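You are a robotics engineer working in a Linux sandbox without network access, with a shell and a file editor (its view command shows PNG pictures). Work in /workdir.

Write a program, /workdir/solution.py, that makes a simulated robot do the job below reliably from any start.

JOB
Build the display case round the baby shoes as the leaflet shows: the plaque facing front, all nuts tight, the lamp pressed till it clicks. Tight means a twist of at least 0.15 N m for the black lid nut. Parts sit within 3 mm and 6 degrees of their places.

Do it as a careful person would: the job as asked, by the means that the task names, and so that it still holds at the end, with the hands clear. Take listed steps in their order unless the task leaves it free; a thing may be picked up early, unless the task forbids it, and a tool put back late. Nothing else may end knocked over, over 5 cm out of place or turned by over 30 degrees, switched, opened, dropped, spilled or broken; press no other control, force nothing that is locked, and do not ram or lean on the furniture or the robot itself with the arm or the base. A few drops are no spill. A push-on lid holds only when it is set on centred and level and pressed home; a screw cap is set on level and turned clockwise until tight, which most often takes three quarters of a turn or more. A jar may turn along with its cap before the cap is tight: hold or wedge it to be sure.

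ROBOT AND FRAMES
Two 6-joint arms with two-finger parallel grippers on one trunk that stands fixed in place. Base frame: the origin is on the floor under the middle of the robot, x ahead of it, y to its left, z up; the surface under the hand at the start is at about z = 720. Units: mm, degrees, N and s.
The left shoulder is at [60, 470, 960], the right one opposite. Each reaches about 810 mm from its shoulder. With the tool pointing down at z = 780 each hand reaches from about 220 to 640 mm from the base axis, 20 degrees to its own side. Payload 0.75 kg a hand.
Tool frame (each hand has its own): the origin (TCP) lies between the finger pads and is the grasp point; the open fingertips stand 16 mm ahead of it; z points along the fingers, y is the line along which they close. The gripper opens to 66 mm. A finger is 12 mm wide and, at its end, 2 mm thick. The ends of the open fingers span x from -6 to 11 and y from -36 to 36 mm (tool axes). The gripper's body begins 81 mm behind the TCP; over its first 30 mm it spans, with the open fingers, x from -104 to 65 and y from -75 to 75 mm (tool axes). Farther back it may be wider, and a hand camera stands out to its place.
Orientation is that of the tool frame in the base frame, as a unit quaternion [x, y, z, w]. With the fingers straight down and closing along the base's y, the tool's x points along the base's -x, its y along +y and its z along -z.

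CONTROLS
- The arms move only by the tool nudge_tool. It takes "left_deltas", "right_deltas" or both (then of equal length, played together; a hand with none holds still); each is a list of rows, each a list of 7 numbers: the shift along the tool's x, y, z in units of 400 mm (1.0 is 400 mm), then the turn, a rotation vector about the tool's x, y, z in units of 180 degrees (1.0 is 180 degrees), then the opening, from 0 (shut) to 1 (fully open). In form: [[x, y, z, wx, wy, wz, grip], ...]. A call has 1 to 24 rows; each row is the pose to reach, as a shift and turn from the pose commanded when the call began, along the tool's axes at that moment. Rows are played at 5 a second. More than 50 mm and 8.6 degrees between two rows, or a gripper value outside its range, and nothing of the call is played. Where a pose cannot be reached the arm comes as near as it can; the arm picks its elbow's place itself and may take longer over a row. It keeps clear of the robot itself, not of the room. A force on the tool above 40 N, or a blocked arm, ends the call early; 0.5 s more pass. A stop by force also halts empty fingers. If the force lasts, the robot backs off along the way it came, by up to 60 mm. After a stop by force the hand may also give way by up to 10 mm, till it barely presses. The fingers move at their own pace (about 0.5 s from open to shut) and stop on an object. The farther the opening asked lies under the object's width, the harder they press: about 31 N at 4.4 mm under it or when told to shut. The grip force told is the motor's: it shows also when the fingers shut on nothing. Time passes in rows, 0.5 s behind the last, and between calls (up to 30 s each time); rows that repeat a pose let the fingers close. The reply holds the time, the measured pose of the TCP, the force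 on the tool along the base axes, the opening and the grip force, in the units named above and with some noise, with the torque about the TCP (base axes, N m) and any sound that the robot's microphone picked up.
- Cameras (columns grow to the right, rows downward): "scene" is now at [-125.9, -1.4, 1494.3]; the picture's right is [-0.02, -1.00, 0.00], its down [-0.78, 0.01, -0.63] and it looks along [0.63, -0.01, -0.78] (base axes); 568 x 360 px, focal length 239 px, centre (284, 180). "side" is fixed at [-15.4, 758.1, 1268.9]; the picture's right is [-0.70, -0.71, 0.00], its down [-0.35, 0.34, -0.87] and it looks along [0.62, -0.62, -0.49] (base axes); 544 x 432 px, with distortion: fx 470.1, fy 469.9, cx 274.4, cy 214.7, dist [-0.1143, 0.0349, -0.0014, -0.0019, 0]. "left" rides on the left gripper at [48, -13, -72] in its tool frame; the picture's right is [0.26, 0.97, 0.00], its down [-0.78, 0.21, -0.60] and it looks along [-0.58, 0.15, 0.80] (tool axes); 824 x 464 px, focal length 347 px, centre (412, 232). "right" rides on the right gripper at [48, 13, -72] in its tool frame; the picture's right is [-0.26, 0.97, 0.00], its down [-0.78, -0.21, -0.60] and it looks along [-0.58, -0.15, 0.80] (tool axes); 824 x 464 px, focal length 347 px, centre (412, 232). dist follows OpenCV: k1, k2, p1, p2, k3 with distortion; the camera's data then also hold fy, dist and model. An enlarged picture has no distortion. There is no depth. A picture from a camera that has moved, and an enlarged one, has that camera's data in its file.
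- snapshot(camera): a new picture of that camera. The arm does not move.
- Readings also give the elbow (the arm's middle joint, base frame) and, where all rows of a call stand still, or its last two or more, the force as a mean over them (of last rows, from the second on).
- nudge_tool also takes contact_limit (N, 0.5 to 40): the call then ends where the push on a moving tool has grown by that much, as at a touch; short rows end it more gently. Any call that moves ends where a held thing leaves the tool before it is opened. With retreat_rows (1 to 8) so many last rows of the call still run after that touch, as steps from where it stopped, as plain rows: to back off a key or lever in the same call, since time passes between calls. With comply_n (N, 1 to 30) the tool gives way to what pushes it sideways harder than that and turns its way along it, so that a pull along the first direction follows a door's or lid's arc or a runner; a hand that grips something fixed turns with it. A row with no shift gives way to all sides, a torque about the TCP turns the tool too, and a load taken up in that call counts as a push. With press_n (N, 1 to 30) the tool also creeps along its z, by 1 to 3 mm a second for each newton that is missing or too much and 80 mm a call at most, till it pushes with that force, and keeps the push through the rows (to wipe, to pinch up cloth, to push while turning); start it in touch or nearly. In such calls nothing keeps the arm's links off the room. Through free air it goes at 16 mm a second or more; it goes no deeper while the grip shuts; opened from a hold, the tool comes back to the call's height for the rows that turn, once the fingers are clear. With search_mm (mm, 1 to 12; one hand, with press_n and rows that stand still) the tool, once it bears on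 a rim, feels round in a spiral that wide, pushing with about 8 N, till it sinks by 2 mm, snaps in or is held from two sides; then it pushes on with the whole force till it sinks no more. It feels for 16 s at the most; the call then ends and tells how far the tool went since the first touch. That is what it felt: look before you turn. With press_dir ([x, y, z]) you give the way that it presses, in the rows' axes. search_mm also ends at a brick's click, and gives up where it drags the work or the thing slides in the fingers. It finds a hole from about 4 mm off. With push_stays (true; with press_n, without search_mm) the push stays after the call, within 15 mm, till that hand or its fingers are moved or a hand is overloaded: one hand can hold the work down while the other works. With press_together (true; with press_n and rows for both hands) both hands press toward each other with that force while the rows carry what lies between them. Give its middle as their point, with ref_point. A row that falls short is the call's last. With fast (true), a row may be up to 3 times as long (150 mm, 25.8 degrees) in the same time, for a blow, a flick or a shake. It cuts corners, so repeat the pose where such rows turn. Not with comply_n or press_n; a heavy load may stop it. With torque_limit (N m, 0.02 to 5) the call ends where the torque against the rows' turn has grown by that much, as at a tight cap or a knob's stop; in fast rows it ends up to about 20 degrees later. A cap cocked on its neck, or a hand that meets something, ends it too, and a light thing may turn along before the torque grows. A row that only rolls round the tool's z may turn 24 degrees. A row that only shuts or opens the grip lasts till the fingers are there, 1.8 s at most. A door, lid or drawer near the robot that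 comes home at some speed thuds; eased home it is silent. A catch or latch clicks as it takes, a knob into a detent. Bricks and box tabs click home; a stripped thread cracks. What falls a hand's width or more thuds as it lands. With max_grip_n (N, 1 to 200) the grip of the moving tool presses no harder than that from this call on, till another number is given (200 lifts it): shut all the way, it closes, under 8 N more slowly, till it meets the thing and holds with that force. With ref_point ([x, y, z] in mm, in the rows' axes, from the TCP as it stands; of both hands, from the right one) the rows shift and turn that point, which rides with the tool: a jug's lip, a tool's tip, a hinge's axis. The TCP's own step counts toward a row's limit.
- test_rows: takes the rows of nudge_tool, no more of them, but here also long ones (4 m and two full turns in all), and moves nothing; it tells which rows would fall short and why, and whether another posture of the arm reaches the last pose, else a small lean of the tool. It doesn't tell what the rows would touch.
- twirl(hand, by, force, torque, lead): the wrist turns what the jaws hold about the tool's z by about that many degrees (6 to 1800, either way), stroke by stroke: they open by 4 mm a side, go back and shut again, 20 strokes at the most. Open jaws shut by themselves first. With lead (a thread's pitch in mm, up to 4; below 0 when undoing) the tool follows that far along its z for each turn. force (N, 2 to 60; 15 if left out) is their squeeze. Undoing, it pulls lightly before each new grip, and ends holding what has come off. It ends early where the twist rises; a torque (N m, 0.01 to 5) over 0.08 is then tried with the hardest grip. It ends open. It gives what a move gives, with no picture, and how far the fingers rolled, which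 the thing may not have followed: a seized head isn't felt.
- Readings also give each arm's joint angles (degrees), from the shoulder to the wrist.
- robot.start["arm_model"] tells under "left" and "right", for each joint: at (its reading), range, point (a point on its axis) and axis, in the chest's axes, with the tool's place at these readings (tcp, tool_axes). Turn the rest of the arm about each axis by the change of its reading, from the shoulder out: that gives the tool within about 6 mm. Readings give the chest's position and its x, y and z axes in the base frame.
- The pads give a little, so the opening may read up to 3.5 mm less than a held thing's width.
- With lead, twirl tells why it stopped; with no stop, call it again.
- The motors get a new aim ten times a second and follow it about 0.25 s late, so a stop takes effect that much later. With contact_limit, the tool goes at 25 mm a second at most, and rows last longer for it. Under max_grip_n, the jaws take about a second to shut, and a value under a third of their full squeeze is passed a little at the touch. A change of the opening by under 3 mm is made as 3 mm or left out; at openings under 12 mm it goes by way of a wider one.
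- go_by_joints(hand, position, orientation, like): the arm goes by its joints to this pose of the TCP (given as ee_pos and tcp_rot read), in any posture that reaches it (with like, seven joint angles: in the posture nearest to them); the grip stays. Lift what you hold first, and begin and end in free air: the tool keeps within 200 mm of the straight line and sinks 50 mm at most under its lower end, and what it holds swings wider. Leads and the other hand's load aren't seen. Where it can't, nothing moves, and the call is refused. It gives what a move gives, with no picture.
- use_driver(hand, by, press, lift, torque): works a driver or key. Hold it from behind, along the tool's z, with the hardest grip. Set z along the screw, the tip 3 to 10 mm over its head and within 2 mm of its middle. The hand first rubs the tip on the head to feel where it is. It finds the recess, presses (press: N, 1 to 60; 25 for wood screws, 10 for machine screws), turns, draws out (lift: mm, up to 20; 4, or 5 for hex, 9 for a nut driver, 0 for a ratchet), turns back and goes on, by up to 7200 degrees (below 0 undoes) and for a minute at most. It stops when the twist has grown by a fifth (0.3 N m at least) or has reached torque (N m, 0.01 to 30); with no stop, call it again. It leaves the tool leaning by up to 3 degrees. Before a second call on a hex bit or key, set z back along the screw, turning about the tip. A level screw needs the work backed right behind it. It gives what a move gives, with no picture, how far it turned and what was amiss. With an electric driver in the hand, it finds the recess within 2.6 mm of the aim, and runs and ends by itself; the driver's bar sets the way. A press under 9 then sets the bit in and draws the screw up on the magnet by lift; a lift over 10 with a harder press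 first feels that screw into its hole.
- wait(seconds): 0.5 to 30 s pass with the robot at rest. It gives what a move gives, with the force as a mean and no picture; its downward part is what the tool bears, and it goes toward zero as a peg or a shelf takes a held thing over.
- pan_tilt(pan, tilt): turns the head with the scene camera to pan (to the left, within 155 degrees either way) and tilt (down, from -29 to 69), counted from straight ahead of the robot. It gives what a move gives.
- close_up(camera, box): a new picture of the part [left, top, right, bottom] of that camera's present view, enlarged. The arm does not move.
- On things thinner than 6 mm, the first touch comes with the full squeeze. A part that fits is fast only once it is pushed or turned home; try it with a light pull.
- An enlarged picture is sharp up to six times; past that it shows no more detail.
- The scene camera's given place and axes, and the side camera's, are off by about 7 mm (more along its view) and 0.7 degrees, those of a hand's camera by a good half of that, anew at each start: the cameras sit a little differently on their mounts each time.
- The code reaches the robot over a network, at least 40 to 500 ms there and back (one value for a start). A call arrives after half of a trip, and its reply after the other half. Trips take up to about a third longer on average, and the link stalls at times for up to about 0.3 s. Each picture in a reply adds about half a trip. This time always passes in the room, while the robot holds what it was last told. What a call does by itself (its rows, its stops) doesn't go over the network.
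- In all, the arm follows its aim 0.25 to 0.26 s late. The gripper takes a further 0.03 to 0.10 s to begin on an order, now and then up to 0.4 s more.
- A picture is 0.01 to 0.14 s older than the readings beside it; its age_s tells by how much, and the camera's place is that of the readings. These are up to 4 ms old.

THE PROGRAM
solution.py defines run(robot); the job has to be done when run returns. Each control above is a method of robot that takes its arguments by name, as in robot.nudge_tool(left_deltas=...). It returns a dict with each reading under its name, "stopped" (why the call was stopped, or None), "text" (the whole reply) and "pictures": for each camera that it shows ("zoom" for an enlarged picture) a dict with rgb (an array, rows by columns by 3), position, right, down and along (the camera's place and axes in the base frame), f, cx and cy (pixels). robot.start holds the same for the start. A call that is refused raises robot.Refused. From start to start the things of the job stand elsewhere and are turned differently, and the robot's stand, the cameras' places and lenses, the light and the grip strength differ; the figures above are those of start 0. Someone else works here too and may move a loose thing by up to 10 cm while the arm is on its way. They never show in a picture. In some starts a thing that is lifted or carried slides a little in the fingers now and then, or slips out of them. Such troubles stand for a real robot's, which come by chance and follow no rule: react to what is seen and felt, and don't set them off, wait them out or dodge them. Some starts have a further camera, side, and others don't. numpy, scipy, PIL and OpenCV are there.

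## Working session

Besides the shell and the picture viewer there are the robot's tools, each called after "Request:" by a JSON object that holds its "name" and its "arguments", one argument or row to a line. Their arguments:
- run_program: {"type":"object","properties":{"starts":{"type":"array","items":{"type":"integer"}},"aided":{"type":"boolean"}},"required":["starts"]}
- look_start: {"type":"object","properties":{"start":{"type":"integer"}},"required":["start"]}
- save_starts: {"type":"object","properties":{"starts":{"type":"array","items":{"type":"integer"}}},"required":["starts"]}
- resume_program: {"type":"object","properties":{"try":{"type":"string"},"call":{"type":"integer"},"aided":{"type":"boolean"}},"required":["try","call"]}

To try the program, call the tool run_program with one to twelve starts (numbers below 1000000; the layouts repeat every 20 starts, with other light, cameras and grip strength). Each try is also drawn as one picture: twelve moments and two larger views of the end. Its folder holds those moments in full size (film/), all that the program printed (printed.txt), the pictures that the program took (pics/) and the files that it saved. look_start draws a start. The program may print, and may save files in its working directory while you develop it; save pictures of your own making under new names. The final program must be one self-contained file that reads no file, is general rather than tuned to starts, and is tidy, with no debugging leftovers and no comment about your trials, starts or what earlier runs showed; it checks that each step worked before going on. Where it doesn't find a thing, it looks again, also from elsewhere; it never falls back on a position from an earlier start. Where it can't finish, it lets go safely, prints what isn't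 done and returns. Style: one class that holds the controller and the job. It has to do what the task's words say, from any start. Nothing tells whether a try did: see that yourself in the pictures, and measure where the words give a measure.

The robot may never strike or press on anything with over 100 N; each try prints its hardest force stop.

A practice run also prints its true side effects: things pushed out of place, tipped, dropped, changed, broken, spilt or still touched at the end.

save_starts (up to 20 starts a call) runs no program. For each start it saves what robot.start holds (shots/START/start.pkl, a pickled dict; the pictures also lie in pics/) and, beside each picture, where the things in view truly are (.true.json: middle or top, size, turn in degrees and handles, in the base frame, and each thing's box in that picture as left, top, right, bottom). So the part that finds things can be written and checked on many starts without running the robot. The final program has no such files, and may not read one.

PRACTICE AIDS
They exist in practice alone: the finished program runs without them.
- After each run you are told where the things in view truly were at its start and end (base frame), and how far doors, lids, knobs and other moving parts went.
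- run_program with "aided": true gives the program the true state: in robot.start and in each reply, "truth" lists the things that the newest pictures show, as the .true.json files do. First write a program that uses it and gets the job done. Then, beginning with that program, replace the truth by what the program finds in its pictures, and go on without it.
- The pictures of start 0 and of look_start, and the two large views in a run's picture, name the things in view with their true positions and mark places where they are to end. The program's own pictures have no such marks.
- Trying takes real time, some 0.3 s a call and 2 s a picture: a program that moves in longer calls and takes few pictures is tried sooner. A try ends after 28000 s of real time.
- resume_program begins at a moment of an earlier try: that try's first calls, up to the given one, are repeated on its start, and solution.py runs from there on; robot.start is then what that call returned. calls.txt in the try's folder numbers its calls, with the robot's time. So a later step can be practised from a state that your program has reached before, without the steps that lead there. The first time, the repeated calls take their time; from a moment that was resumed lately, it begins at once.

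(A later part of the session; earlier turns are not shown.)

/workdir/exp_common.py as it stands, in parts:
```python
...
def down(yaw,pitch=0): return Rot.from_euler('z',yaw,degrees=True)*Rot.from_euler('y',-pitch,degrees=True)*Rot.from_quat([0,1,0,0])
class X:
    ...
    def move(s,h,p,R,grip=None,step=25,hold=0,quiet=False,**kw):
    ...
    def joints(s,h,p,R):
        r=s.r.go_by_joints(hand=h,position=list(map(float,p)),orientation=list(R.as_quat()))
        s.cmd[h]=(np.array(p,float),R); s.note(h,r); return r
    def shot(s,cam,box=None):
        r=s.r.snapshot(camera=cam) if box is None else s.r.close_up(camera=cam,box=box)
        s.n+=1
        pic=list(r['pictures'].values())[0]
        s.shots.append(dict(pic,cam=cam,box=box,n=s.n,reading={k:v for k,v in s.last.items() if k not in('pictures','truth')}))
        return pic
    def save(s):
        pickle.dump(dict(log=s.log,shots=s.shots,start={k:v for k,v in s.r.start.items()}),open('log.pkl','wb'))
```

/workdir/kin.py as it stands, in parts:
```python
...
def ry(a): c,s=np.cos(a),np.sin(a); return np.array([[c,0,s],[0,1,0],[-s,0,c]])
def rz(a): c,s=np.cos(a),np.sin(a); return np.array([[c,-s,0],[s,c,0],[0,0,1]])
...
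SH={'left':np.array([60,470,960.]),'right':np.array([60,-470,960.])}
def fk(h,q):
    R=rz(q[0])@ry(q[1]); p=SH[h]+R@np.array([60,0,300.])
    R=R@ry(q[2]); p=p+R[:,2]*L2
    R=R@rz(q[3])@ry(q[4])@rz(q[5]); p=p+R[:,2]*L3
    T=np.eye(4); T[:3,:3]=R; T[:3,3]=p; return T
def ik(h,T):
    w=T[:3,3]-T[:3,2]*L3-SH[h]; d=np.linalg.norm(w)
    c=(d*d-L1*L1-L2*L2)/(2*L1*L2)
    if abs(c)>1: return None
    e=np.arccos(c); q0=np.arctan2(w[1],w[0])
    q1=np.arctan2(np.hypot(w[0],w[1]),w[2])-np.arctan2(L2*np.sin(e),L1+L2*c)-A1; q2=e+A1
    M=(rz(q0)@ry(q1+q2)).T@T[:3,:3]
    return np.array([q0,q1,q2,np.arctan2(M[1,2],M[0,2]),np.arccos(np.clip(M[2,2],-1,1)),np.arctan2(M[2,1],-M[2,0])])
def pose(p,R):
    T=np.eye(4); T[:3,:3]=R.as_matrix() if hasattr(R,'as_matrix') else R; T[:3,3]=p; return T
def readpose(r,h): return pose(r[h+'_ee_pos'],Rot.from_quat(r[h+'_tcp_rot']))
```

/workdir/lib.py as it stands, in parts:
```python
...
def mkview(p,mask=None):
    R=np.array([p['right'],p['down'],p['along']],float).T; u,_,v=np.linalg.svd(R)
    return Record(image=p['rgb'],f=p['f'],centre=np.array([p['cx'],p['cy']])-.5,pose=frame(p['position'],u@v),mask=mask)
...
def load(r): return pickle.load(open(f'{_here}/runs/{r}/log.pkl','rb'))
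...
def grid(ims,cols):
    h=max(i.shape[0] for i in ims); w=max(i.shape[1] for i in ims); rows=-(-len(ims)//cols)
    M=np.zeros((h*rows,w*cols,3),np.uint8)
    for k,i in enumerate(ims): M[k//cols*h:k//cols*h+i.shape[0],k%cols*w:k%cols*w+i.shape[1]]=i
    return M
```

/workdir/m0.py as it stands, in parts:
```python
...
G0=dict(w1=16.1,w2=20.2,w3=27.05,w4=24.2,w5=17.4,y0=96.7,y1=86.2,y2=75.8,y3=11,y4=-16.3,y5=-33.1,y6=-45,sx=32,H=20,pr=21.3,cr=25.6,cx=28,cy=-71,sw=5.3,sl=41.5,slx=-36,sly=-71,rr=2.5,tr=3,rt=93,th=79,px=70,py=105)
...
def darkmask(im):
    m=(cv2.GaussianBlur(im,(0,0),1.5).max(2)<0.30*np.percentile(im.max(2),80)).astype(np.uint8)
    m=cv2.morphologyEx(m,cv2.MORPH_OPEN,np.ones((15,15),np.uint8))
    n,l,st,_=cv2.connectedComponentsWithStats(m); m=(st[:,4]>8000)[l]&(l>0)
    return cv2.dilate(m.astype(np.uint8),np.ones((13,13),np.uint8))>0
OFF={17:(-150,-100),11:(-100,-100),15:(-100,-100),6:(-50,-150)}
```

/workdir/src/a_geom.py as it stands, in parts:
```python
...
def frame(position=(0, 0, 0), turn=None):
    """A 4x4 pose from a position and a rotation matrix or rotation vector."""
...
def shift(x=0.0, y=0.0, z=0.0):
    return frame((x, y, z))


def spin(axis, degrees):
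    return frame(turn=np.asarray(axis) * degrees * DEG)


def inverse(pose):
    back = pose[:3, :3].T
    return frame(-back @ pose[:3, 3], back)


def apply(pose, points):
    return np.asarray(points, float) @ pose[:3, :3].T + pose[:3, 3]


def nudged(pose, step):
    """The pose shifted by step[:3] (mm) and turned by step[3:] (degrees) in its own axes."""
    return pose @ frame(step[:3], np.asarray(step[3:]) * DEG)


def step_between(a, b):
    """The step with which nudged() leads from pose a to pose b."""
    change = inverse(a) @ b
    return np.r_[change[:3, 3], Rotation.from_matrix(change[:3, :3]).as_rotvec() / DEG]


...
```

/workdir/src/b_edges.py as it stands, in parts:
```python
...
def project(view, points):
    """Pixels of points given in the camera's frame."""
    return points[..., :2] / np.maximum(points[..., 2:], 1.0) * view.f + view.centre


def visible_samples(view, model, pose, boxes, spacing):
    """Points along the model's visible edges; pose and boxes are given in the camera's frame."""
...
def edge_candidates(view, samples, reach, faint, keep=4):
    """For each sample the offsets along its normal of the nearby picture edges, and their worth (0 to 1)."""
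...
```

View /tmp/a.png

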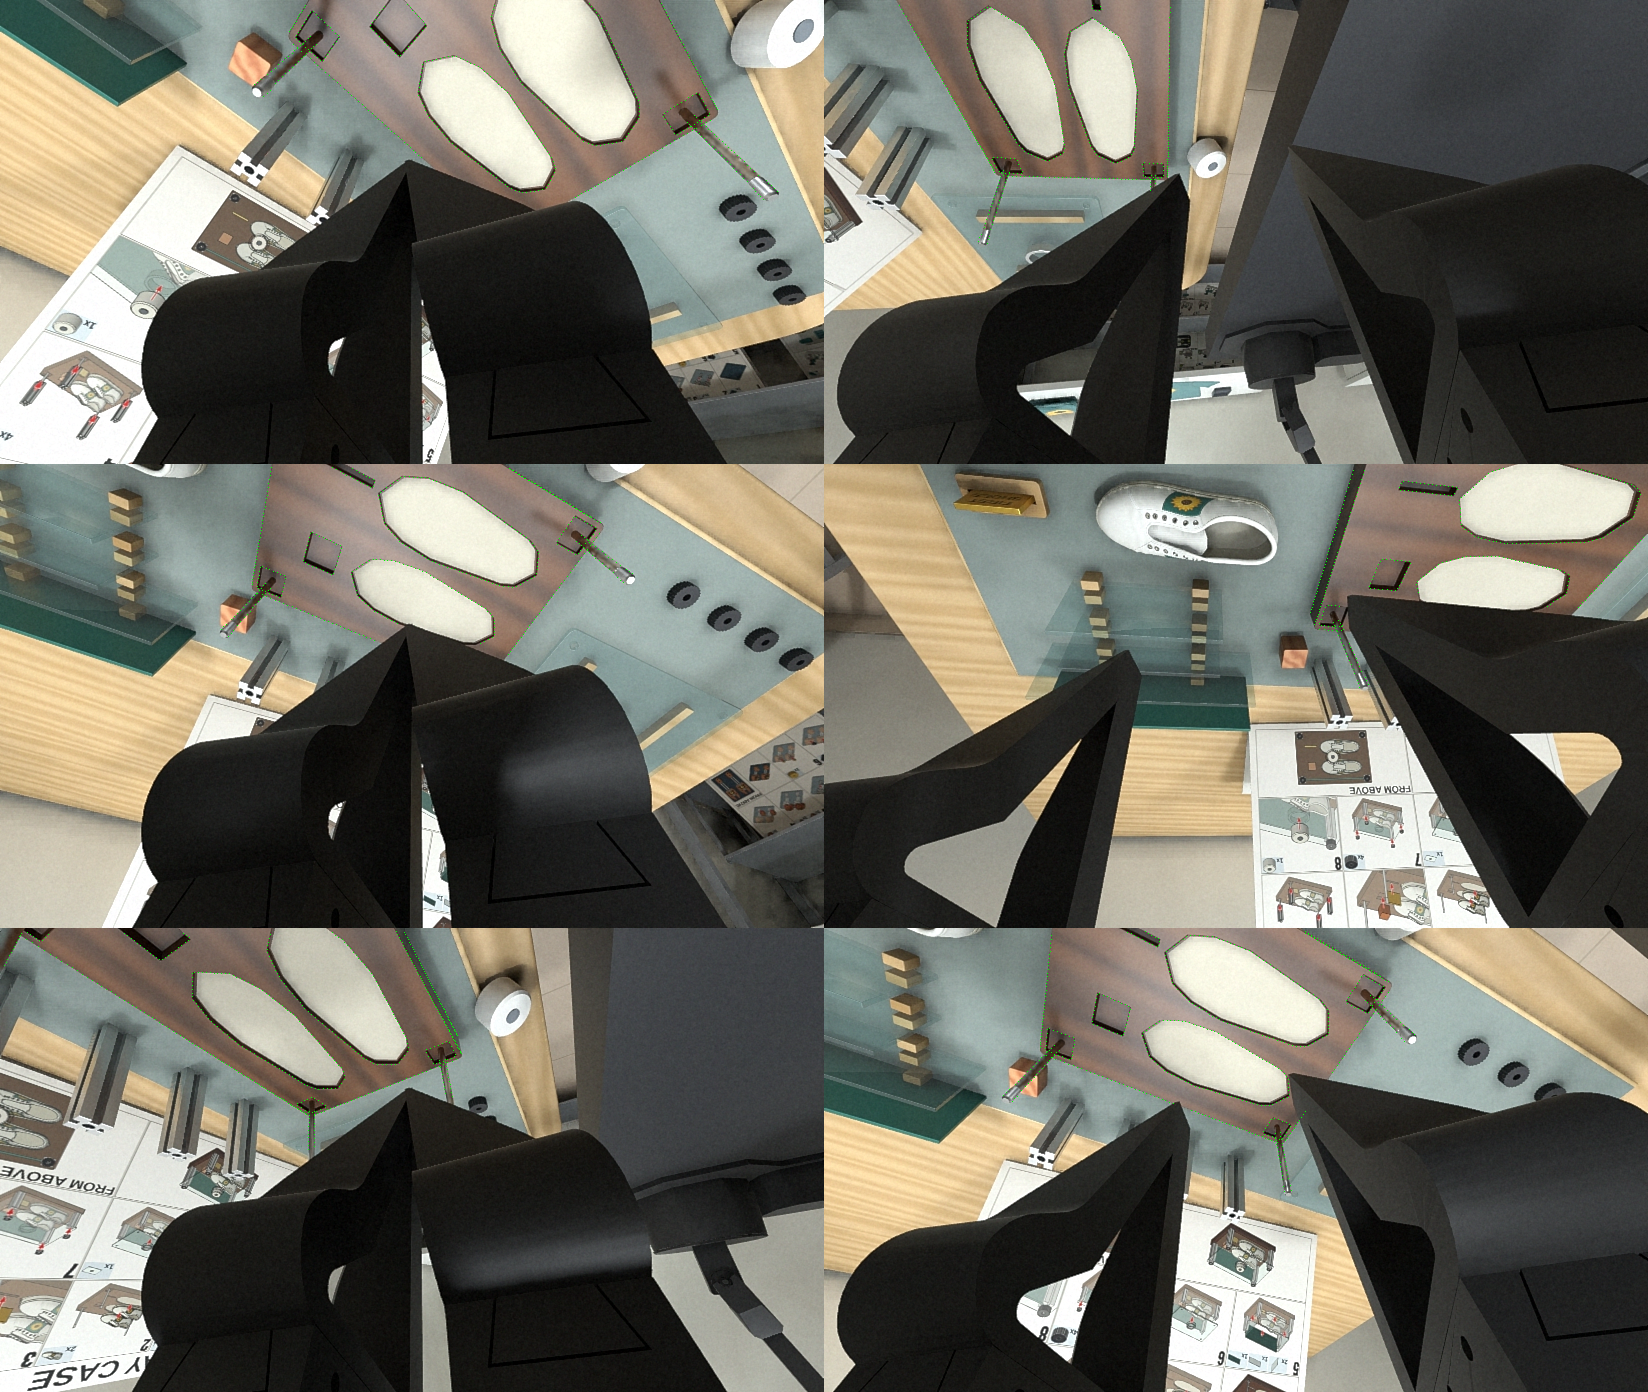

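```bash
cd /workdir; cat >> lib.py <<'EOF'
def bundle(fn,g,names,obs,iters=4,reach=3,faint=4,prior=3.0,verbose=True,spacing=9):
    """obs: list of dict(view,pose(obj->cam),boxes,sig(6 or None), optional args); refines g[names] and poses"""
    g=dict(g); n=len(names)
    for it in range(iters):
        A=np.eye(n)/prior**2; b=np.zeros(n); back=[]; allr=[]
        cache={}
        for o in obs:
            key=o.get('args',())
            if key not in cache: cache[key]=(fn(g,*key),[fn({**g,k:g[k]+.01},*key) for k in names])
            M,Ms=cache[key]
            v=o['view']; s=visible_samples(v,M,o['pose'],o.get('boxes',[]),spacing)
            if len(s.points)<3: continue
            rc=reach[min(it,len(reach)-1)] if isinstance(reach,list) else reach
            off,w=edge_candidates(v,s,rc,faint)
            near=w*np.exp(-.5*(off/(rc/2.5))**2); k=near.argmax(1); r=off[np.arange(len(k)),k]; w=near.max(1)*s.weights
            t=np.linalg.norm(s.points-M[s.row,:3],axis=1)/np.linalg.norm(M[s.row,3:6]-M[s.row,:3],axis=1)
            f=lambda P,T:np.sum((project(v,apply(T,P))-s.pixels)*s.normals,1)
            Jg=np.stack([f(m[s.row,:3]+(m[s.row,3:6]-m[s.row,:3])*t[:,None],o['pose'])/.01 for m in Ms],1)
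            w=w/.4**2; allr.append((r,w,s.row))
            A+=Jg.T*w@Jg; b+=Jg.T@(w*r)
            if o.get('sig') is not None:
                Jp=np.stack([f(s.points,nudged(o['pose'],e*.01))/.01 for e in np.eye(6)],1)
                P=np.linalg.inv(Jp.T*w@Jp+np.diag(1/np.array(o['sig'],float)**2)); C=Jg.T*w@Jp; bp=Jp.T@(w*r)
                A-=C@P@C.T; b-=C@P@bp; back.append((o,P,C,bp))
        dg=np.linalg.solve(A,b)
        for k,dd in zip(names,dg): g[k]+=dd
        for o,P,C,bp in back: o['pose']=nudged(o['pose'],P@(bp-C.T@dg))
        r=np.concatenate([a[0] for a in allr]); w=np.concatenate([a[1] for a in allr])
        if verbose: print('rms',np.sqrt(np.sum(w*r*r)/w.sum()).round(3),'w',(w.mean()*.16).round(2),'step',np.abs(dg).max().round(3))
    sd=np.sqrt(np.diag(np.linalg.inv(A)))
    if verbose: print(', '.join(f'{k}={g[k]:.2f}'+(f'(+-{s:.2f})' if s>.1 else '') for k,s in zip(names,sd)))
    return g
EOF
cat > t2.py <<'EOF'
from m0 import *
fits=pickle.load(open('/tmp/fits.pkl','rb')); obs=[]; keys=[]
for st in (17,11,15,6):
    d=load(f'005_start{st}'); B=shift(500+OFF[st][0],100+OFF[st][1],750)
    for i,s in enumerate(d['shots']):
        if s['cam']=='scene': continue
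        obs.append(dict(view=mkview(s,darkmask(s['rgb'])),pose=inverse(fits[st,i][0])@B,sig=[20]*6)); keys.append((st,i,B))
g=bundle(basemodel,G0,[k for k in G0 if k not in('px','py','rt','th')],obs,iters=5,reach=[3,2.5,2])
print(g)
pickle.dump({(st,i):B@inverse(o['pose']) for (st,i,B),o in zip(keys,obs)},open('/tmp/fits2.pkl','wb'))
EOF
python3 t2.py; cat > t3.py <<'EOF'
from m0 import *
from kin import ik,fk,readpose,SH
from scipy.optimize import least_squares
fits=pickle.load(open('/tmp/fits2.pkl','rb'))
D={}
for st in (17,11,15,6):
    d=load(f'005_start{st}')
    for h in('left','right'):
        sh=[(i,s) for i,s in enumerate(d['shots']) if s['cam']==h]
        Xs=[inverse(readpose(s['reading'],h))@mkview(s).pose for i,s in sh]
        Xm=nudged(Xs[0],np.mean([step_between(Xs[0],x) for x in Xs],0))
        X0=inverse(readpose(d['start'],h))@mkview(d['start']['pictures'][h]).pose
        print(st,h,Xm[:3,3],X0[:3,3],step_between(X0,Xm))
        rows=[]
        for i,s in sh:
            q=ik(h,mkview(s).pose@inverse(X0))
            k=[j for j,l in enumerate(d['log']) if l['time_s']==s['reading']['time_s']][0]
            qp=ik(h,readpose(d['log'][k-1],h))
            rows.append((q,fits[st,i],np.sign(q-qp)))
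        D[st,h]=(X0,rows)
pickle.dump(D,open('/tmp/D.pkl','wb'))
for key in [(17,'right'),(11,'left')]:
    X0,rows=D[key]
    for q,C,sg in rows: print(np.degrees(q).round(0),np.degrees(ik(key[1],C@inverse(X0))-q))
EOF
python3 t3.py
```

```text
rms 0.398 w 0.81 step 0.625
rms 0.352 w 0.8 step 0.107
rms 0.319 w 0.78 step 0.083
rms 0.315 w 0.78 step 0.043
rms 0.314 w 0.78 step 0.02
w1=15.62, w2=20.08, w3=27.05, w4=24.12, w5=17.11, y0=96.72, y1=86.21, y2=75.57(+-0.12), y3=10.94, y4=-16.19, y5=-33.61, y6=-44.99, sx=32.04, H=20.75, pr=21.17, cr=25.58, cx=27.88, cy=-71.04, sw=5.11, sl=41.16, slx=-36.05, sly=-71.01, rr=2.67, tr=2.94
{'w1': np.float64(15.624783115115966), 'w2': np.float64(20.08063968412429), 'w3': np.float64(27.048936482867248), 'w4': np.float64(24.11583279202725), 'w5': np.float64(17.111444763526524), 'y0': np.float64(96.71710892378583), 'y1': np.float64(86.20580001553498), 'y2': np.float64(75.570215239622), 'y3': np.float64(10.937096324029065), 'y4': np.float64(-16.19240865967003), 'y5': np.float64(-33.61245143735571), 'y6': np.float64(-44.989826494614796), 'sx': np.float64(32.03644794397098), 'H': np.float64(20.753969349561327), 'pr': np.float64(21.172525929705767), 'cr': np.float64(25.578719010236522), 'cx': np.float64(27.876189437879955), 'cy': np.float64(-71.03914055306946), 'sw': np.float64(5.11127652215361), 'sl': np.float64(41.155822273558115), 'slx': np.float64(-36.0536185895982), 'sly': np.float64(-71.01025012418305), 'rr': np.float64(2.67128065418249), 'tr': np.float64(2.9377458097956475), 'rt': 93, 'th': 79, 'px': 70, 'py': 105}
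17 left [ 48.7  -12.66 -71.52] [ 48.27 -12.45 -71.24] [-0.1  -0.2  -0.51 -0.05  0.04 -0.01]
17 right [ 48.64  13.09 -72.94] [ 48.77  12.38 -72.96] [ 0.73 -0.05 -0.02  0.03 -0.08 -0.05]
11 left [ 48.43 -12.58 -71.59] [ 48.28 -12.7  -71.67] [ 0.15 -0.14 -0.   -0.08  0.04 -0.01]
11 right [ 48.3   13.24 -72.76] [ 48.64  12.87 -72.87] [ 0.44  0.12  0.23  0.02  0.09 -0.04]
15 left [ 48.62 -12.95 -71.72] [ 48.54 -12.76 -71.58] [-0.17 -0.03 -0.19 -0.08 -0.07  0.03]
15 right [ 49.15  12.88 -72.39] [ 49.28  12.53 -72.13] [ 0.37  0.18 -0.19  0.02  0.02 -0.03]
6 left [ 48.19 -12.89 -71.4 ] [ 48.42 -13.3  -71.48] [ 0.34  0.22  0.26  0.09 -0.09  0.06]
6 right [ 47.8   12.75 -72.7 ] [ 48.14  12.86 -72.83] [-0.02  0.2   0.32 -0.02 -0.03 -0.04]
[58. 30. 73. -7. 70.  5.] [-0.6   0.6  -1.62 -0.84  3.07 -3.6 ]
[ 55.   6. 104.  22.  59. -65.] [-1.61  0.68 -1.13 -0.62  3.28 -4.47]
[63. 33. 59. -2. 85. 27.] [-0.67  1.05 -2.47 -0.83  3.66 -3.57]
[ 48.  -2. 115.  -4.  56.  33.] [-0.71  0.45 -0.94 -0.82  2.44 -3.78]
[ 64.   9. 114.  13.  25. -20.] [-1.23  0.03 -0.3   0.78  2.73 -5.44]
[64. 34. 57. -1. 83. 28.] [-0.79  0.68 -1.88 -0.65  3.31 -3.73]
[64. 48. 40.  4. 89. 14.] [-0.61  1.58 -3.55 -0.96  4.24 -3.21]
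[ 51.  -5. 124. -12.  39.  25.] [-1.06  0.37 -0.89  0.06  2.49 -4.79]
[65. 33. 71.  1. 66. -6.] [-0.56  0.41 -1.3  -1.11  3.09 -3.18]
[ 75.  -8. 130. -37.  42.  -0.] [-1.72 -0.3  -0.31  0.14  1.53 -5.4 ]
[58. 37. 66. -1. 77. 46.] [-0.45  0.49 -1.45 -0.99  2.85 -3.36]
[ 81.  26.  84. -16.  60.  17.] [-0.81 -0.65  0.58 -0.75  1.58 -3.85]
[60. 47. 43.  1. 93. 47.] [-0.34  1.5  -3.41 -1.19  4.   -3.15]
[ 46.  27.  87.  18.  56. -73.] [-0.99  1.13 -2.27 -0.88  3.79 -3.48]
[ 79.  -3. 122. -30.  52.  76.] [-0.83 -0.26 -0.13 -0.73  1.9  -3.86]
[52. 38. 54. -1. 88.  6.] [-0.85  1.22 -2.59 -0.62  3.41 -3.8 ]
[-58.  -0. 121.  15.  51. -56.] [-0.25  1.   -0.35  1.72 -0.88 -0.9 ]
[-56.  33.  65.   0.  87.   7.] [-0.53  0.51  0.08  1.   -1.15 -0.65]
[-51.  29.  73.  -5.  73. -27.] [-0.5   0.82 -0.52  1.35 -0.82 -0.77]
[-53.  15.  99.  10.  61. -57.] [-0.27  0.8  -0.48  1.52 -0.5  -0.64]
[-54.  38.  61.   1.  71.  44.] [-0.51 -0.29  1.7   0.82 -2.46 -0.57]
[-55.  12. 105.  -4.  48. -23.] [-0.46  1.   -0.82  1.38 -0.43 -0.85]
[-47.  -5. 125.   7.  33. -14.] [-0.37  1.02 -0.27  1.52 -1.34 -0.92]
[-62.  45.  46.   0.  91.  -8.] [-0.36  0.8  -0.6   1.03 -0.72 -0.38]
[-26.  12. 111. -34.  39.  87.] [-0.65  0.91 -0.5   0.02 -0.5   0.37]
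[-45.  38.  62.  -5.  77.  54.] [-0.31  0.71 -0.23  0.28 -0.77 -0.12]
[-50.  36.  70.  -2.  68.  15.] [-0.5   0.76 -0.39  0.95 -0.93 -0.56]
[-52.   3. 118.   9.  37.  -1.] [-0.33  1.01 -0.47  1.07 -1.   -0.51]
[-66.  42.  45.   1.  93. -26.] [-0.31  0.99 -0.81  1.16 -0.55 -0.31]
[-62.  41.  60.   1.  83.  32.] [-0.22  0.67 -0.57  0.37 -0.29 -0.24]
[-46.  25.  89.   1.  51.  26.] [-0.37  0.78 -0.3   0.67 -1.01 -0.23]
[-40.  29.  77. -21.  54. 143.] [-0.37  0.9  -0.65  0.53  0.29  0.04]
```

```bash
cd /workdir; cat > t4.py <<'EOF'
from m0 import *
from kin import ik,fk,readpose,SH,rx,ry,rz
from scipy.optimize import least_squares
D=pickle.load(open('/tmp/D.pkl','rb'))
def chain(h,q):
    P=[];A=[]
    R=rz(q[0]); P+=[SH[h]]; A+=[Z]; P+=[SH[h]]; A+=[R[:,1]]
    R=R@ry(q[1]); p=SH[h]+R@np.array([60,0,300.]); P+=[p]; A+=[R[:,1]]
    R=R@ry(q[2]); w=p+R[:,2]*300; P+=[w,w,w]; A+=[R[:,2]]; R=R@rz(q[3]); A+=[R[:,1]]; R=R@ry(q[4]); A+=[R[:,2]]; R=R@rz(q[5])
    return np.array(P),np.array(A),frame(w+R[:,2]*199.7,R)
def torque(h,q):
    P,A,T=chain(h,q)
    ms=[(1,.8,(P[1]+P[2])/2),(2,.75,(P[2]+P[3])/2),(4,.3,P[3]+T[:3,2]*60),(5,.65,apply(T,[-10,0,-95]))]
    return np.array([sum(m*9.81e-3*np.cross(c-P[j],-Z)@A[j] for k,m,c in ms if k>=j) for j in range(6)])
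def run(name,parts,show=False):
    tot=[]
    for key,(X0,rows) in D.items():
        h=key[1]; tq=[torque(h,q) for q,_,_ in rows]
        sizes={'off':(6,2),'mnt':(6,[3,3,3,.4,.4,.4]),'cmp':(6,.5),'bl':(6,.3),'gs':(6,.5),'scale':(6,1),'base':(6,[3,3,3,.3,.3,.3]),'sin':(12,.5),'len':(2,2)}
        sg=np.concatenate([np.broadcast_to(sizes[p][1],sizes[p][0]) for p in parts]).astype(float)
        def unpack(x):
            o={};i=0
            for p in parts: o[p]=(x*sg)[i:i+sizes[p][0]]; i+=sizes[p][0]
            return o
        def err(x):
            o=unpack(x); E=[]
            for (q,C,s),t in zip(rows,tq):
                d=o['off']+o.get('cmp',0)*t+o.get('bl',0)*s+o.get('gs',0)*np.tanh(t/.05)+o.get('scale',0)*(q-[0,.3,1.5,0,1,0])
                if 'sin' in o: d=d+o['sin'][:6]*np.sin(q)+o['sin'][6:]*np.cos(q)
                T=fk(h,q+d*DEG)
                if 'base' in o: T=nudged(frame(SH[h]),o['base'])@frame(-SH[h])@T
                T=nudged(T@X0,o['mnt'])
                E.append(step_between(T@shift(0,0,150),C@shift(0,0,150)))
            return np.array(E)
        r=least_squares(lambda x:np.r_[(err(x)/[.4,.4,.4,.1,.1,.1]).ravel(),x],np.zeros(len(sg)))
        E=err(r.x); tot.append(E)
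        if show: print(key,{k:v for k,v in unpack(r.x).items()},np.sqrt((E**2).mean(0)))
    print(name,parts,np.sqrt((np.vstack(tot)**2).mean(0)))
if __name__=='__main__':
    run('',['off','mnt'])
    run('',['off','mnt','cmp'])
    run('',['off','mnt','bl'])
    run('',['off','mnt','gs'])
    run('',['off','mnt','base'])
    run('',['off','mnt','scale'])
    run('',['off','mnt','cmp','bl','gs'],True)
EOF
time python3 t4.py
```

```text
 ['off', 'mnt'] [1.03 1.05 0.86 0.17 0.2  0.2 ]
 ['off', 'mnt', 'cmp'] [0.91 0.83 0.81 0.18 0.2  0.19]
 ['off', 'mnt', 'bl'] [0.93 0.93 0.85 0.18 0.2  0.19]
 ['off', 'mnt', 'gs'] [0.98 1.05 0.86 0.17 0.21 0.18]
 ['off', 'mnt', 'base'] [0.47 0.58 0.49 0.15 0.15 0.14]
 ['off', 'mnt', 'scale'] [0.75 0.79 0.85 0.18 0.21 0.18]
(17, 'left') {'off': array([ 2.21,  1.42,  0.38, -2.17,  4.01,  0.5 ]), 'mnt': array([-1.93, -0.72,  4.24,  0.31, -0.17, -0.06]), 'cmp': array([-0.  , -0.05, -0.62, -0.92, -0.05, -0.01]), 'bl': array([-0.04,  0.04,  0.03,  0.02,  0.01, -0.05]), 'gs': array([ 0.  ,  0.09,  0.02,  0.01, -0.01, -0.14])} [1.42 1.03 0.85 0.2  0.35 0.27]
(17, 'right') {'off': array([-0.62,  1.27, -0.05, -1.12,  2.19, -3.29]), 'mnt': array([-1.33,  1.47, -3.99,  0.12,  0.34,  0.12]), 'cmp': array([-0.  , -0.06, -0.29, -0.1 ,  0.84, -0.02]), 'bl': array([-0.03,  0.1 ,  0.15,  0.01,  0.13, -0.  ]), 'gs': array([ 0.  ,  0.08, -0.  , -0.04, -0.01, -0.3 ])} [1.2  0.99 1.18 0.24 0.23 0.2 ]
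(11, 'left') {'off': array([-0.31,  0.68, -0.81,  0.93,  0.11, -0.35]), 'mnt': array([-1.16, -1.11,  3.42, -0.59, -0.09, -0.06]), 'cmp': array([ 0.  , -0.03,  0.1 ,  0.14, -0.02,  0.01]), 'bl': array([-0.  ,  0.03, -0.01, -0.02, -0.08,  0.  ]), 'gs': array([-0.  ,  0.04, -0.05, -0.03, -0.1 ,  0.25])} [0.44 0.38 0.4  0.13 0.14 0.1 ]
(11, 'right') {'off': array([ 0.41, -0.82,  1.  , -0.36, -2.46,  5.31]), 'mnt': array([ 1.67, -4.73, -3.76,  0.24, -0.14,  0.13]), 'cmp': array([ 0.  ,  0.04, -0.06,  0.02,  0.01, -0.  ]), 'bl': array([ 0.04,  0.02,  0.02,  0.04, -0.01,  0.01]), 'gs': array([ 0.  , -0.05,  0.06,  0.06,  0.35, -0.09])} [0.54 0.65 0.44 0.08 0.09 0.06]
(15, 'left') {'off': array([-0.49,  0.76, -0.24,  1.67, -0.5 , -2.48]), 'mnt': array([-0.35,  0.96, -2.74,  0.14,  0.35,  0.14]), 'cmp': array([-0.  , -0.04, -0.  ,  0.01,  0.08,  0.01]), 'bl': array([-0.01,  0.04,  0.01, -0.01, -0.06, -0.  ]), 'gs': array([-0.  ,  0.05, -0.01, -0.02, -0.16,  0.27])} [0.44 0.44 0.44 0.12 0.12 0.08]
(15, 'right') {'off': array([-1.24,  0.82, -0.52,  1.91,  1.46, -2.56]), 'mnt': array([-2.86,  7.06, -0.1 ,  0.38,  0.12,  0.02]), 'cmp': array([-0.  , -0.06,  0.11, -0.36, -0.3 ,  0.  ]), 'bl': array([-0.  , -0.02, -0.05, -0.04, -0.05,  0.03]), 'gs': array([ 0.  ,  0.05, -0.03, -0.04, -0.82, -0.03])} [0.65 0.47 0.89 0.13 0.11 0.11]
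(6, 'left') {'off': array([-1.19,  1.7 ,  1.53,  4.48,  0.98, -0.07]), 'mnt': array([-1.23,  3.64,  2.14,  0.2 , -0.1 , -0.05]), 'cmp': array([-0.  , -0.04, -0.87, -0.24, -0.17, -0.03]), 'bl': array([-0.04, -0.03, -0.12,  0.01, -0.13, -0.02]), 'gs': array([-0.  ,  0.11,  0.1 ,  0.03,  0.28, -0.61])} [1.11 1.26 0.99 0.25 0.31 0.31]
(6, 'right') {'off': array([ 1.99,  0.44, -0.43, -5.38, -1.03,  5.25]), 'mnt': array([ 1.11, -3.48,  3.57,  0.23, -0.33, -0.01]), 'cmp': array([-0.  ,  0.01,  0.09,  0.12,  0.14,  0.01]), 'bl': array([-0.  , -0.01,  0.05, -0.01,  0.02, -0.  ]), 'gs': array([-0.  ,  0.03, -0.03, -0.02, -0.02,  0.09])} [0.36 0.45 0.66 0.17 0.14 0.1 ]
 ['off', 'mnt', 'cmp', 'bl', 'gs'] [0.86 0.77 0.78 0.18 0.21 0.18]
real	0m14.241s
user	0m14.005s
sys	0m0.090s
```

```bash
cd /workdir; cat > t5.py <<'EOF'
from t4 import *
def fkl(h,q,e):
    T=nudged(frame(SH[h]),e[0])@spin(Z,q[0]/DEG)
    T=nudged(T,e[1])@spin(Y,q[1]/DEG)@shift(60,0,300)
    T=nudged(T,e[2])@spin(Y,q[2]/DEG)@shift(0,0,200)
    T=nudged(T,e[3])@spin(Z,q[3]/DEG)@shift(0,0,100)
    T=nudged(T,e[4])@spin(Y,q[4]/DEG)@shift(0,0,70)
    T=nudged(T,e[5])@spin(Z,q[5]/DEG)@shift(0,0,129.7)
    return T
def run2(lp,lr,bl,cmp_,gs,show=False,sn=0):
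    tot=[];loo=[];ev=0
    for key,(X0,rows) in D.items():
        h=key[1]; tq=[torque(h,q) for q,_,_ in rows]
        sg=np.r_[[2.5]*6,[3,3,3,.4,.4,.4],np.tile([lp]*3+[lr]*3,6),[bl]*6,cmp_*np.array([0,.1,.2,1,1,1]),[gs]*6,[sn]*12]
        def err(x):
            o=x*sg;E=[]
            for (q,C,s),t in zip(rows,tq):
                d=o[:6]+o[48:54]*s+o[54:60]*t+o[60:66]*np.tanh(t/.05)+o[66:72]*np.sin(2*q)+o[72:78]*np.cos(2*q)
                T=nudged(fkl(h,q+d*DEG,o[12:48].reshape(6,6))@X0,o[6:12])
                E.append(step_between(T@shift(0,0,150),C@shift(0,0,150)))
            return np.array(E)
        W=np.array([.3,.3,.3,.08,.08,.08]); x=np.zeros(len(sg))
        for it in range(2):
            e=(err(x)/W).ravel(); J=np.stack([((err(x+.01*a)/W).ravel()-e)/.01 if s>0 else 0*e for a,s in zip(np.eye(len(x)),sg)],1)
            A=J.T@J+np.eye(len(x)); x=x-np.linalg.solve(A,J.T@e+x)
        e=(err(x)/W).ravel(); Hh=J@np.linalg.solve(A,J.T); ev+=e@e+x@x+np.linalg.slogdet(A)[1]
        for k in range(len(rows)):
            sl=slice(6*k,6*k+6); loo.append(np.linalg.solve(np.eye(6)-Hh[sl,sl],e[sl])*W)
        tot.append(err(x))
        if show: o=x*sg; print(key,o[:6],o[6:12],'bl',o[48:54],'cmp',o[54:60],'gs',o[60:66]); print(o[12:48])
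    print((lp,lr,bl,cmp_,gs,sn),np.sqrt((np.vstack(tot)**2).mean(0)),'loo',np.sqrt((np.array(loo)**2).mean(0)),'ev',round(ev))
run2(1,.2,0,0,0); run2(1,.4,0,0,0);run2(.3,.4,0,0,0);run2(1,.4,.1,0,0); run2(1,.4,0,1,0); run2(1,.4,0,0,.3); run2(1,.4,0,0,0,sn=.3); run2(1,.4,.1,1,.3,True)
EOF
time python3 t5.py
```

```text
(1, 0.2, 0, 0, 0, 0) [0.43 0.53 0.47 0.14 0.15 0.14] loo [0.63 0.72 0.66 0.17 0.18 0.17] ev 3554
(1, 0.4, 0, 0, 0, 0) [0.44 0.53 0.46 0.14 0.15 0.14] loo [0.63 0.73 0.66 0.17 0.19 0.18] ev 3593
(0.3, 0.4, 0, 0, 0, 0) [0.58 0.61 0.58 0.15 0.15 0.15] loo [0.81 0.79 0.77 0.17 0.19 0.18] ev 4310
(1, 0.4, 0.1, 0, 0, 0) [0.39 0.47 0.43 0.14 0.15 0.14] loo [0.62 0.78 0.67 0.17 0.2  0.18] ev 3607
(1, 0.4, 0, 1, 0, 0) [0.43 0.52 0.46 0.14 0.14 0.14] loo [0.64 0.76 0.67 0.18 0.19 0.19] ev 3610
(1, 0.4, 0, 0, 0.3, 0) [0.44 0.54 0.45 0.14 0.14 0.13] loo [0.64 0.75 0.66 0.17 0.18 0.18] ev 3593
(1, 0.4, 0, 0, 0, 0.3) [0.41 0.5  0.43 0.14 0.14 0.13] loo [0.64 0.76 0.67 0.18 0.19 0.21] ev 3668
(17, 'left') [ 1.12  0.2  -0.67 -1.95  2.69 -0.51] [-2.82 -2.63  6.05  0.17 -0.03  0.02] bl [-0.02 -0.03 -0.03 -0.01 -0.04 -0.04] cmp [0.   0.03 0.19 0.77 0.26 0.12] gs [ 0.    0.   -0.01  0.01 -0.02  0.18]
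[ 7.48  1.25  0.29 -0.8  -0.33  0.03  2.12  0.75  0.25 -0.11  0.01  0.03  0.41  0.75  1.92  0.02 -0.02  0.01 -1.24  0.75  0.4  -0.21  0.67 -0.05  1.06 -0.16  0.39  0.27  0.07 -0.05 -0.53 -0.16  0.72
 -0.02  0.17 -0.01]
(17, 'right') [ 0.37 -0.    0.21 -1.18  1.98 -2.58] [-1.2  -0.66 -3.2  -0.13  0.16  0.06] bl [ 0.01  0.02  0.03 -0.    0.05 -0.03] cmp [ 0.    0.01 -0.    0.52  0.38 -0.01] gs [ 0.   -0.    0.   -0.02 -0.02 -0.  ]
[ 7.68 -0.36  0.63  0.25  0.07  0.01  0.84  0.01  0.63  0.28 -0.    0.01  0.08  0.01  0.42  0.16  0.01 -0.04  0.12  0.01  0.61  0.4  -0.06 -0.03  0.6  -0.2   0.61 -0.22  0.05 -0.03 -0.58 -0.2  -0.24
  0.3   0.16 -0.07]
(11, 'left') [-0.47  0.23 -0.7   0.86  0.3  -0.31] [-1.3  -0.38  1.89 -0.63 -0.06 -0.03] bl [-0.    0.02 -0.02 -0.02 -0.08  0.  ] cmp [ 0.   -0.01  0.06  0.09 -0.17  0.14] gs [ 0.    0.   -0.01 -0.04 -0.11  0.24]
[ 1.43 -0.45 -0.31  0.17  0.33 -0.01  0.85  0.46 -0.3   0.13  0.01 -0.01  0.01  0.46 -0.09 -0.08 -0.02  0.08 -0.15  0.46 -0.14 -0.06  0.06  0.02  1.08 -0.54 -0.14 -0.06  0.01  0.02  0.76 -0.54  0.2
 -0.01 -0.14 -0.01]
(11, 'right') [ 0.1   0.1   0.37 -0.28 -1.95  4.87] [ 1.85 -3.28 -5.03  0.3  -0.13  0.02] bl [ 0.01  0.   -0.01 -0.   -0.02 -0.01] cmp [ 0.    0.01 -0.04 -0.16 -0.11 -0.05] gs [ 0.    0.    0.01  0.02  0.1  -0.08]
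[-3.32 -0.58 -0.49  0.25  0.01  0.   -0.91 -0.42 -0.49 -0.04  0.    0.    0.01 -0.42  0.11  0.05  0.01  0.07  0.22 -0.42  0.44 -0.08 -0.11 -0.01 -0.07  0.51  0.44  0.17 -0.05 -0.01  0.12  0.52 -0.23
  0.13 -0.07  0.12]
(15, 'left') [-0.61  0.04 -0.07  1.43 -0.32 -2.37] [-0.5   1.11 -3.56  0.09  0.33  0.18] bl [-0.    0.02 -0.02 -0.02 -0.07 -0.01] cmp [ 0.    0.01  0.03  0.06 -0.06  0.16] gs [ 0.    0.   -0.   -0.02 -0.14  0.26]
[ 1.77 -1.   -0.58  0.    0.09 -0.02  0.84  0.34 -0.58  0.25  0.   -0.02 -0.03  0.34 -0.15 -0.09 -0.    0.05 -0.17  0.34  0.29 -0.13  0.09  0.04  0.77 -0.27  0.29  0.02 -0.01  0.04  0.81 -0.27 -0.39
  0.03 -0.17 -0.06]
(15, 'right') [-0.58  0.86 -0.01  1.83  0.92 -1.82] [-2.54  6.24  0.73  0.44 -0.01 -0.02] bl [-0.03  0.01 -0.02 -0.02 -0.02 -0.01] cmp [ 0.   -0.04  0.13 -0.31 -0.55 -0.01] gs [ 0.    0.01 -0.    0.02 -0.12 -0.01]
[ 4.3  -2.05  0.38  0.47 -0.28 -0.01  0.52 -0.68  0.38 -0.01  0.02 -0.01  0.02 -0.68 -0.02 -0.1  -0.    0.02  0.91 -0.68  0.16  0.03 -0.51  0.05 -0.11  0.63  0.15 -0.1   0.02  0.05 -0.15  0.63 -0.35
  0.03  0.05 -0.05]
(6, 'left') [-1.35  1.05  0.49  4.19  0.71 -0.31] [-1.18  2.83  1.76  0.04  0.    0.02] bl [-0.01 -0.08 -0.17  0.02 -0.17 -0.01] cmp [ 0.   -0.05 -0.41 -0.21 -0.71 -0.38] gs [ 0.    0.02  0.01  0.09  0.42 -0.62]
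[ 2.01 -3.43 -0.27  0.11  0.37 -0.03  0.36 -0.38 -0.25  0.68  0.03 -0.03  0.43 -0.38  2.08 -0.15  0.01 -0.02 -0.42 -0.39 -0.65 -0.23  0.25  0.11  1.91  2.07 -0.66  0.26  0.02  0.11  0.56  2.06 -0.02
  0.34 -0.09 -0.01]
(6, 'right') [ 1.54  0.58  0.41 -4.93 -0.99  4.89] [ 0.4  -3.11  3.68  0.3  -0.08  0.09] bl [ 0.    0.01 -0.01 -0.02  0.05 -0.  ] cmp [ 0.   -0.   -0.13  0.16  0.72  0.03] gs [ 0.    0.01  0.01 -0.03 -0.07  0.01]
[-1.4   1.2   0.46 -0.23 -0.38  0.04 -1.08  0.52  0.47  0.09  0.01  0.04 -0.08  0.53 -0.41 -0.01  0.01  0.11  0.31  0.53  0.46  0.14 -0.16 -0.13 -0.23 -0.17  0.46 -0.14 -0.03 -0.13 -0.26 -0.18  0.53
  0.07  0.03  0.13]
(1, 0.4, 0.1, 1, 0.3, 0) [0.38 0.45 0.42 0.14 0.14 0.13] loo [0.64 0.82 0.69 0.18 0.19 0.2 ] ev 3605
real	0m26.367s
user	0m38.901s
sys	0m0.085s
```

```bash
cd /workdir; cat > t6.py <<'EOF'
from m0 import *
d=load('005_start17'); ims=[]
for h in('right',):
    for g in (66,33,0):
        sh=[s for s in d['shots'] if s['cam']==h and abs(s['reading'][h+'_finger_gap']-g)<5]
        print(h,[s['reading'][h+'_finger_gap'] for s in sh])
        m=np.mean([s['rgb'] for s in sh],0); m=(255*(m/255)**.45).astype(np.uint8)
        ims.append(m)
s=d['shots'][0]
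save('/tmp/a.png',grid(ims,2))
EOF
python3 t6.py
cat kin.py exp_common.py > solution.py; cat >> solution.py <<'EOF'
def run(robot):
    x=X(robot); move=x.move
    def proj(pic,P):
        d=np.array(P)-pic['position']; z=d@pic['along']; return np.array([pic['f']*(d@pic['right'])/z+pic['cx'],pic['f']*(d@pic['down'])/z+pic['cy']])
    def zoom(cam,P,w,h):
        pic=x.shot(cam); u=proj(pic,P); x.shot(cam,[int(u[0]-w/2),int(u[1]-h/2),int(u[0]+w/2),int(u[1]+h/2)])
    x.joints('left',[300,520,1020],down(0))
    P=np.array([300,-100,1000.])
    for yaw in (0,90,135):
        move('right',P,down(yaw,0),quiet=True,hold=2); zoom('scene',P+[0,0,70],142,90); zoom('side',P+[0,0,70],180,144)
    move('right',P,down(90,0),grip=0,quiet=True,hold=5); zoom('side',P+[0,0,20],90,72)
    move('right',P,down(0,0),grip=0,quiet=True,hold=5); zoom('side',P+[0,0,20],90,72)
    x.joints('right',[300,-520,1020],down(0))
    # close views of parts with the hand cameras
    def look(h,target,dist,yaw,pitch,z=3):
        R=down(yaw,pitch); s=1 if h=='left' else -1
        d=R.apply([-.25,.1*s,.96]); p=np.array(target)-d*dist-R.apply([48,-13*s,-72])
        pc,Rc=x.cmd[h]; move(h,[*(p+pc)[:2]/2,max(p[2],pc[2])+20],Rc*Rot.from_rotvec((Rc.inv()*R).as_rotvec()/2),quiet=True)
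        move(h,p,R,grip=0.0,hold=4,quiet=True); x.shot(h)
        x.shot(h,[412-206,0,412+206,232])
    for yaw,pitch in[(0,0),(60,0),(120,0),(-60,0),(30,25),(90,25)]:
        look('right',[314,-235,750],230,yaw,pitch)
    for yaw,pitch in[(0,0),(70,0),(-60,0),(30,30)]:
        look('right',[348,-365,750],190,yaw,pitch)
    for yaw,pitch in[(0,0),(90,0),(50,20),(90,30)]:
        look('right',[460,-270,780],220,yaw,pitch)
    for yaw,pitch in[(40,20),(60,35)]:
        look('right',[495,-90,800],180,yaw,pitch)
    x.joints('right',[300,-520,1020],down(0))
    for yaw,pitch in[(0,0),(-70,0),(60,0),(-30,30)]:
        look('left',[428,280,750],230,yaw,pitch)
    for yaw,pitch in[(0,0),(-70,0),(-40,25)]:
        look('left',[278,260,735],170,yaw,pitch)
    for yaw,pitch in[(0,0),(-70,0),(-60,25)]:
        look('left',[225,110,740],190,yaw,pitch)
    x.save()
EOF
```

```text
right [66.0, 66.0, 66.0, 66.0]
right [33.0, 33.0, 33.0, 33.0]
right [0.0, 0.0, 0.0, 0.0, 0.0, 0.0, 0.0, 0.0]
```

View /tmp/a.png

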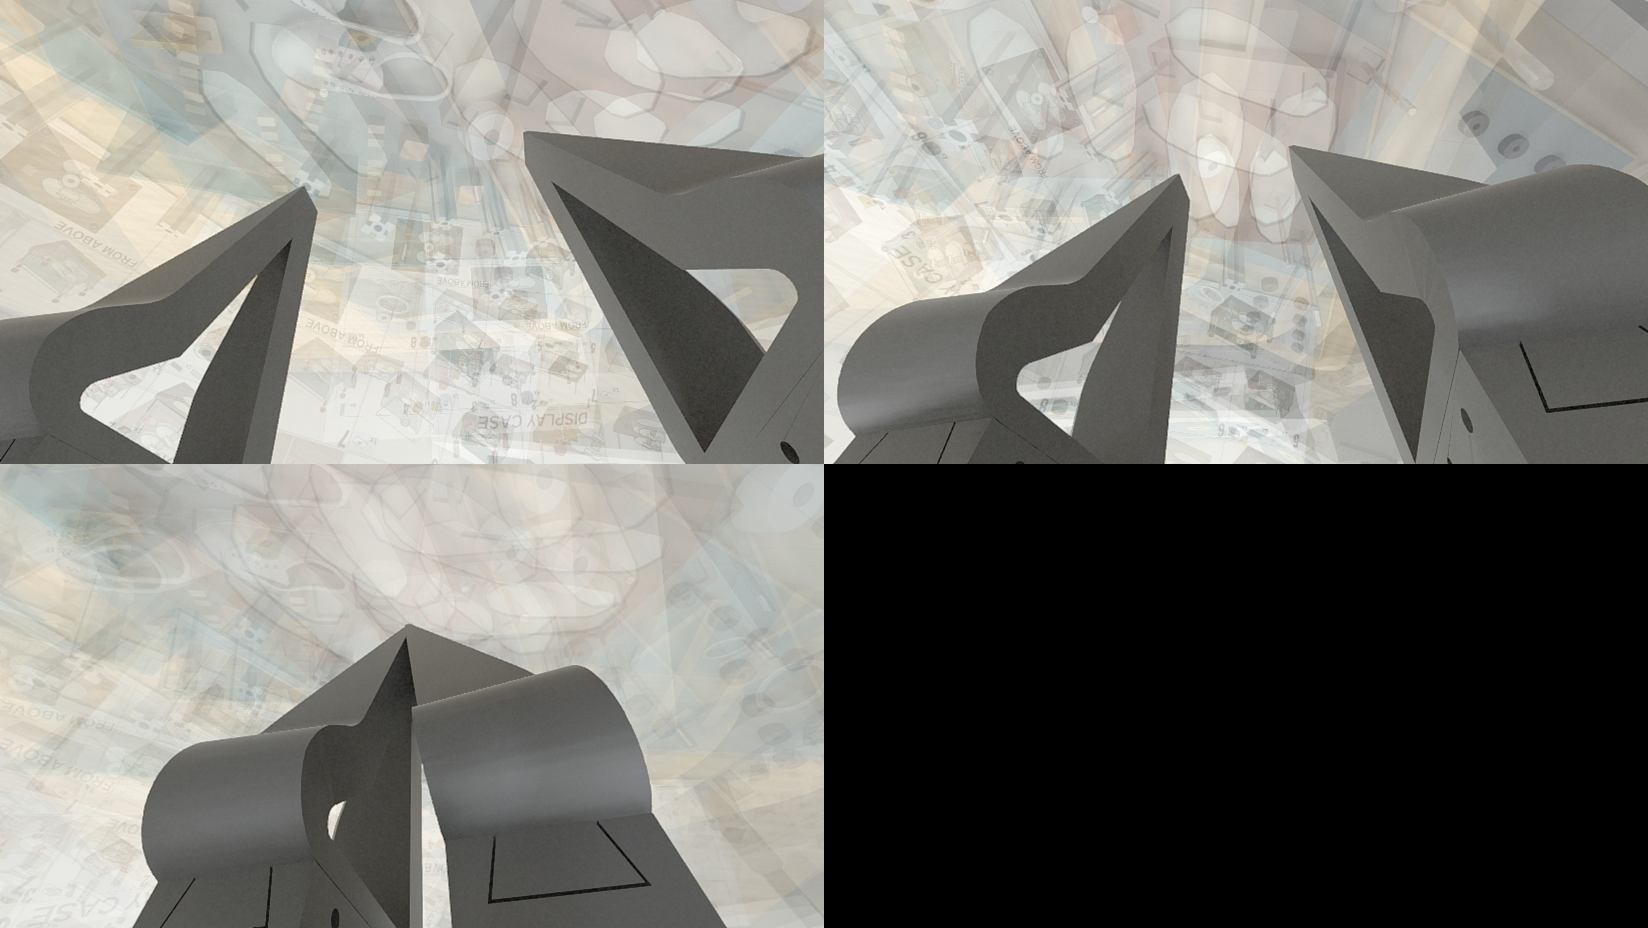

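Request:
{"name": "run_program", "arguments": {
  "starts": [17]
}}

```text
start 17: the program crashed; ended at 4 s after 6 calls; force stops 0; side effects: none; picture: runs/006_start17/film.png
truly, at the start (base frame, mm): baby shoe middle [353.0, -235.0, 754.0], turned -90.0 degrees; baby shoe middle [275.0, -235.0, 754.0], turned -90.0 degrees; cedar cube middle [468.0, -130.0, 742.0], turned -86.0 degrees; brass plaque middle [348.0, -365.0, 746.0], turned -90.0 degrees; grooved corner post middle [495.0, 90.0, 771.0], turned -90.0 degrees; grooved corner post middle [495.0, 30.0, 771.0], turned -90.0 degrees; grooved corner post middle [495.0, -30.0, 771.0], turned -90.0 degrees; grooved corner post middle [495.0, -90.0, 771.0], turned -90.0 degrees; green back panel middle [518.0, -270.0, 768.0], turned -90.0 degrees; long clear pane middle [483.0, -270.0, 768.0], turned -90.0 degrees; short clear pane middle [448.0, -270.0, 768.0], turned -90.0 degrees; short clear pane middle [413.0, -270.0, 768.0], turned -90.0 degrees; clear case lid middle [428.0, 280.0, 751.0], turned -90.0 degrees; black lid nut middle [278.0, 392.0, 736.0], turned -90.0 degrees; black lid nut middle [278.0, 339.0, 736.0], turned -90.0 degrees; black lid nut middle [278.0, 286.0, 736.0], turned -90.0 degrees
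truly, at the end (base frame, mm): baby shoe middle [353.0, -235.0, 754.0], turned -90.0 degrees; baby shoe middle [275.0, -235.0, 754.0], turned -90.0 degrees; cedar cube middle [468.0, -130.0, 742.0], turned -86.0 degrees; brass plaque middle [348.0, -365.0, 746.0], turned -90.0 degrees; grooved corner post middle [495.0, 90.0, 771.0], turned -90.0 degrees; grooved corner post middle [495.0, 30.0, 771.0], turned -90.0 degrees; grooved corner post middle [495.0, -30.0, 771.0], turned -90.0 degrees; grooved corner post middle [495.0, -90.0, 771.0], turned -90.0 degrees; green back panel middle [518.0, -270.0, 768.0], turned -90.0 degrees; long clear pane middle [483.0, -270.0, 768.0], turned -90.0 degrees; short clear pane middle [448.0, -270.0, 768.0], turned -90.0 degrees; short clear pane middle [413.0, -270.0, 768.0], turned -90.0 degrees; clear case lid middle [428.0, 280.0, 751.0], turned -90.0 degrees; black lid nut middle [278.0, 392.0, 736.0], turned -90.0 degrees; black lid nut middle [278.0, 339.0, 736.0], turned -90.0 degrees; black lid nut middle [278.0, 286.0, 736.0], turned -90.0 degrees
left [ 300.  520. 1020.] err [ 0.7 -0.2 -4.4] [-0.11  1.15  0.  ] F [5.2, 1.2, 1.8] t 2.0 None [-11.6, -20.0, 0.0, 119.0, -0.1, 82.1, -11.6]
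Traceback (most recent call last):
  File "solution.py", line 70, in run
    move('right',P,down(yaw,0),quiet=True,hold=2); zoom('scene',P+[0,0,70],142,90); zoom('side',P+[0,0,70],180,144)
                                                                                    ~~~~^^^^^^^^^^^^^^^^^^^^^^^^^^^
  File "solution.py", line 66, in zoom
    pic=x.shot(cam); u=proj(pic,P); x.shot(cam,[int(u[0]-w/2),int(u[1]-h/2),int(u[0]+w/2),int(u[1]+h/2)])
                                    ~~~~~~^^^^^^^^^^^^^^^^^^^^^^^^^^^^^^^^^^^^^^^^^^^^^^^^^^^^^^^^^^^^^^^
  File "solution.py", line 54, in shot
    r=s.r.snapshot(camera=cam) if box is None else s.r.close_up(camera=cam,box=box)
                                                   ~~~~~~~~~~~~^^^^^^^^^^^^^^^^^^^^
Refused: -32 is not a number from 0 to 432
```

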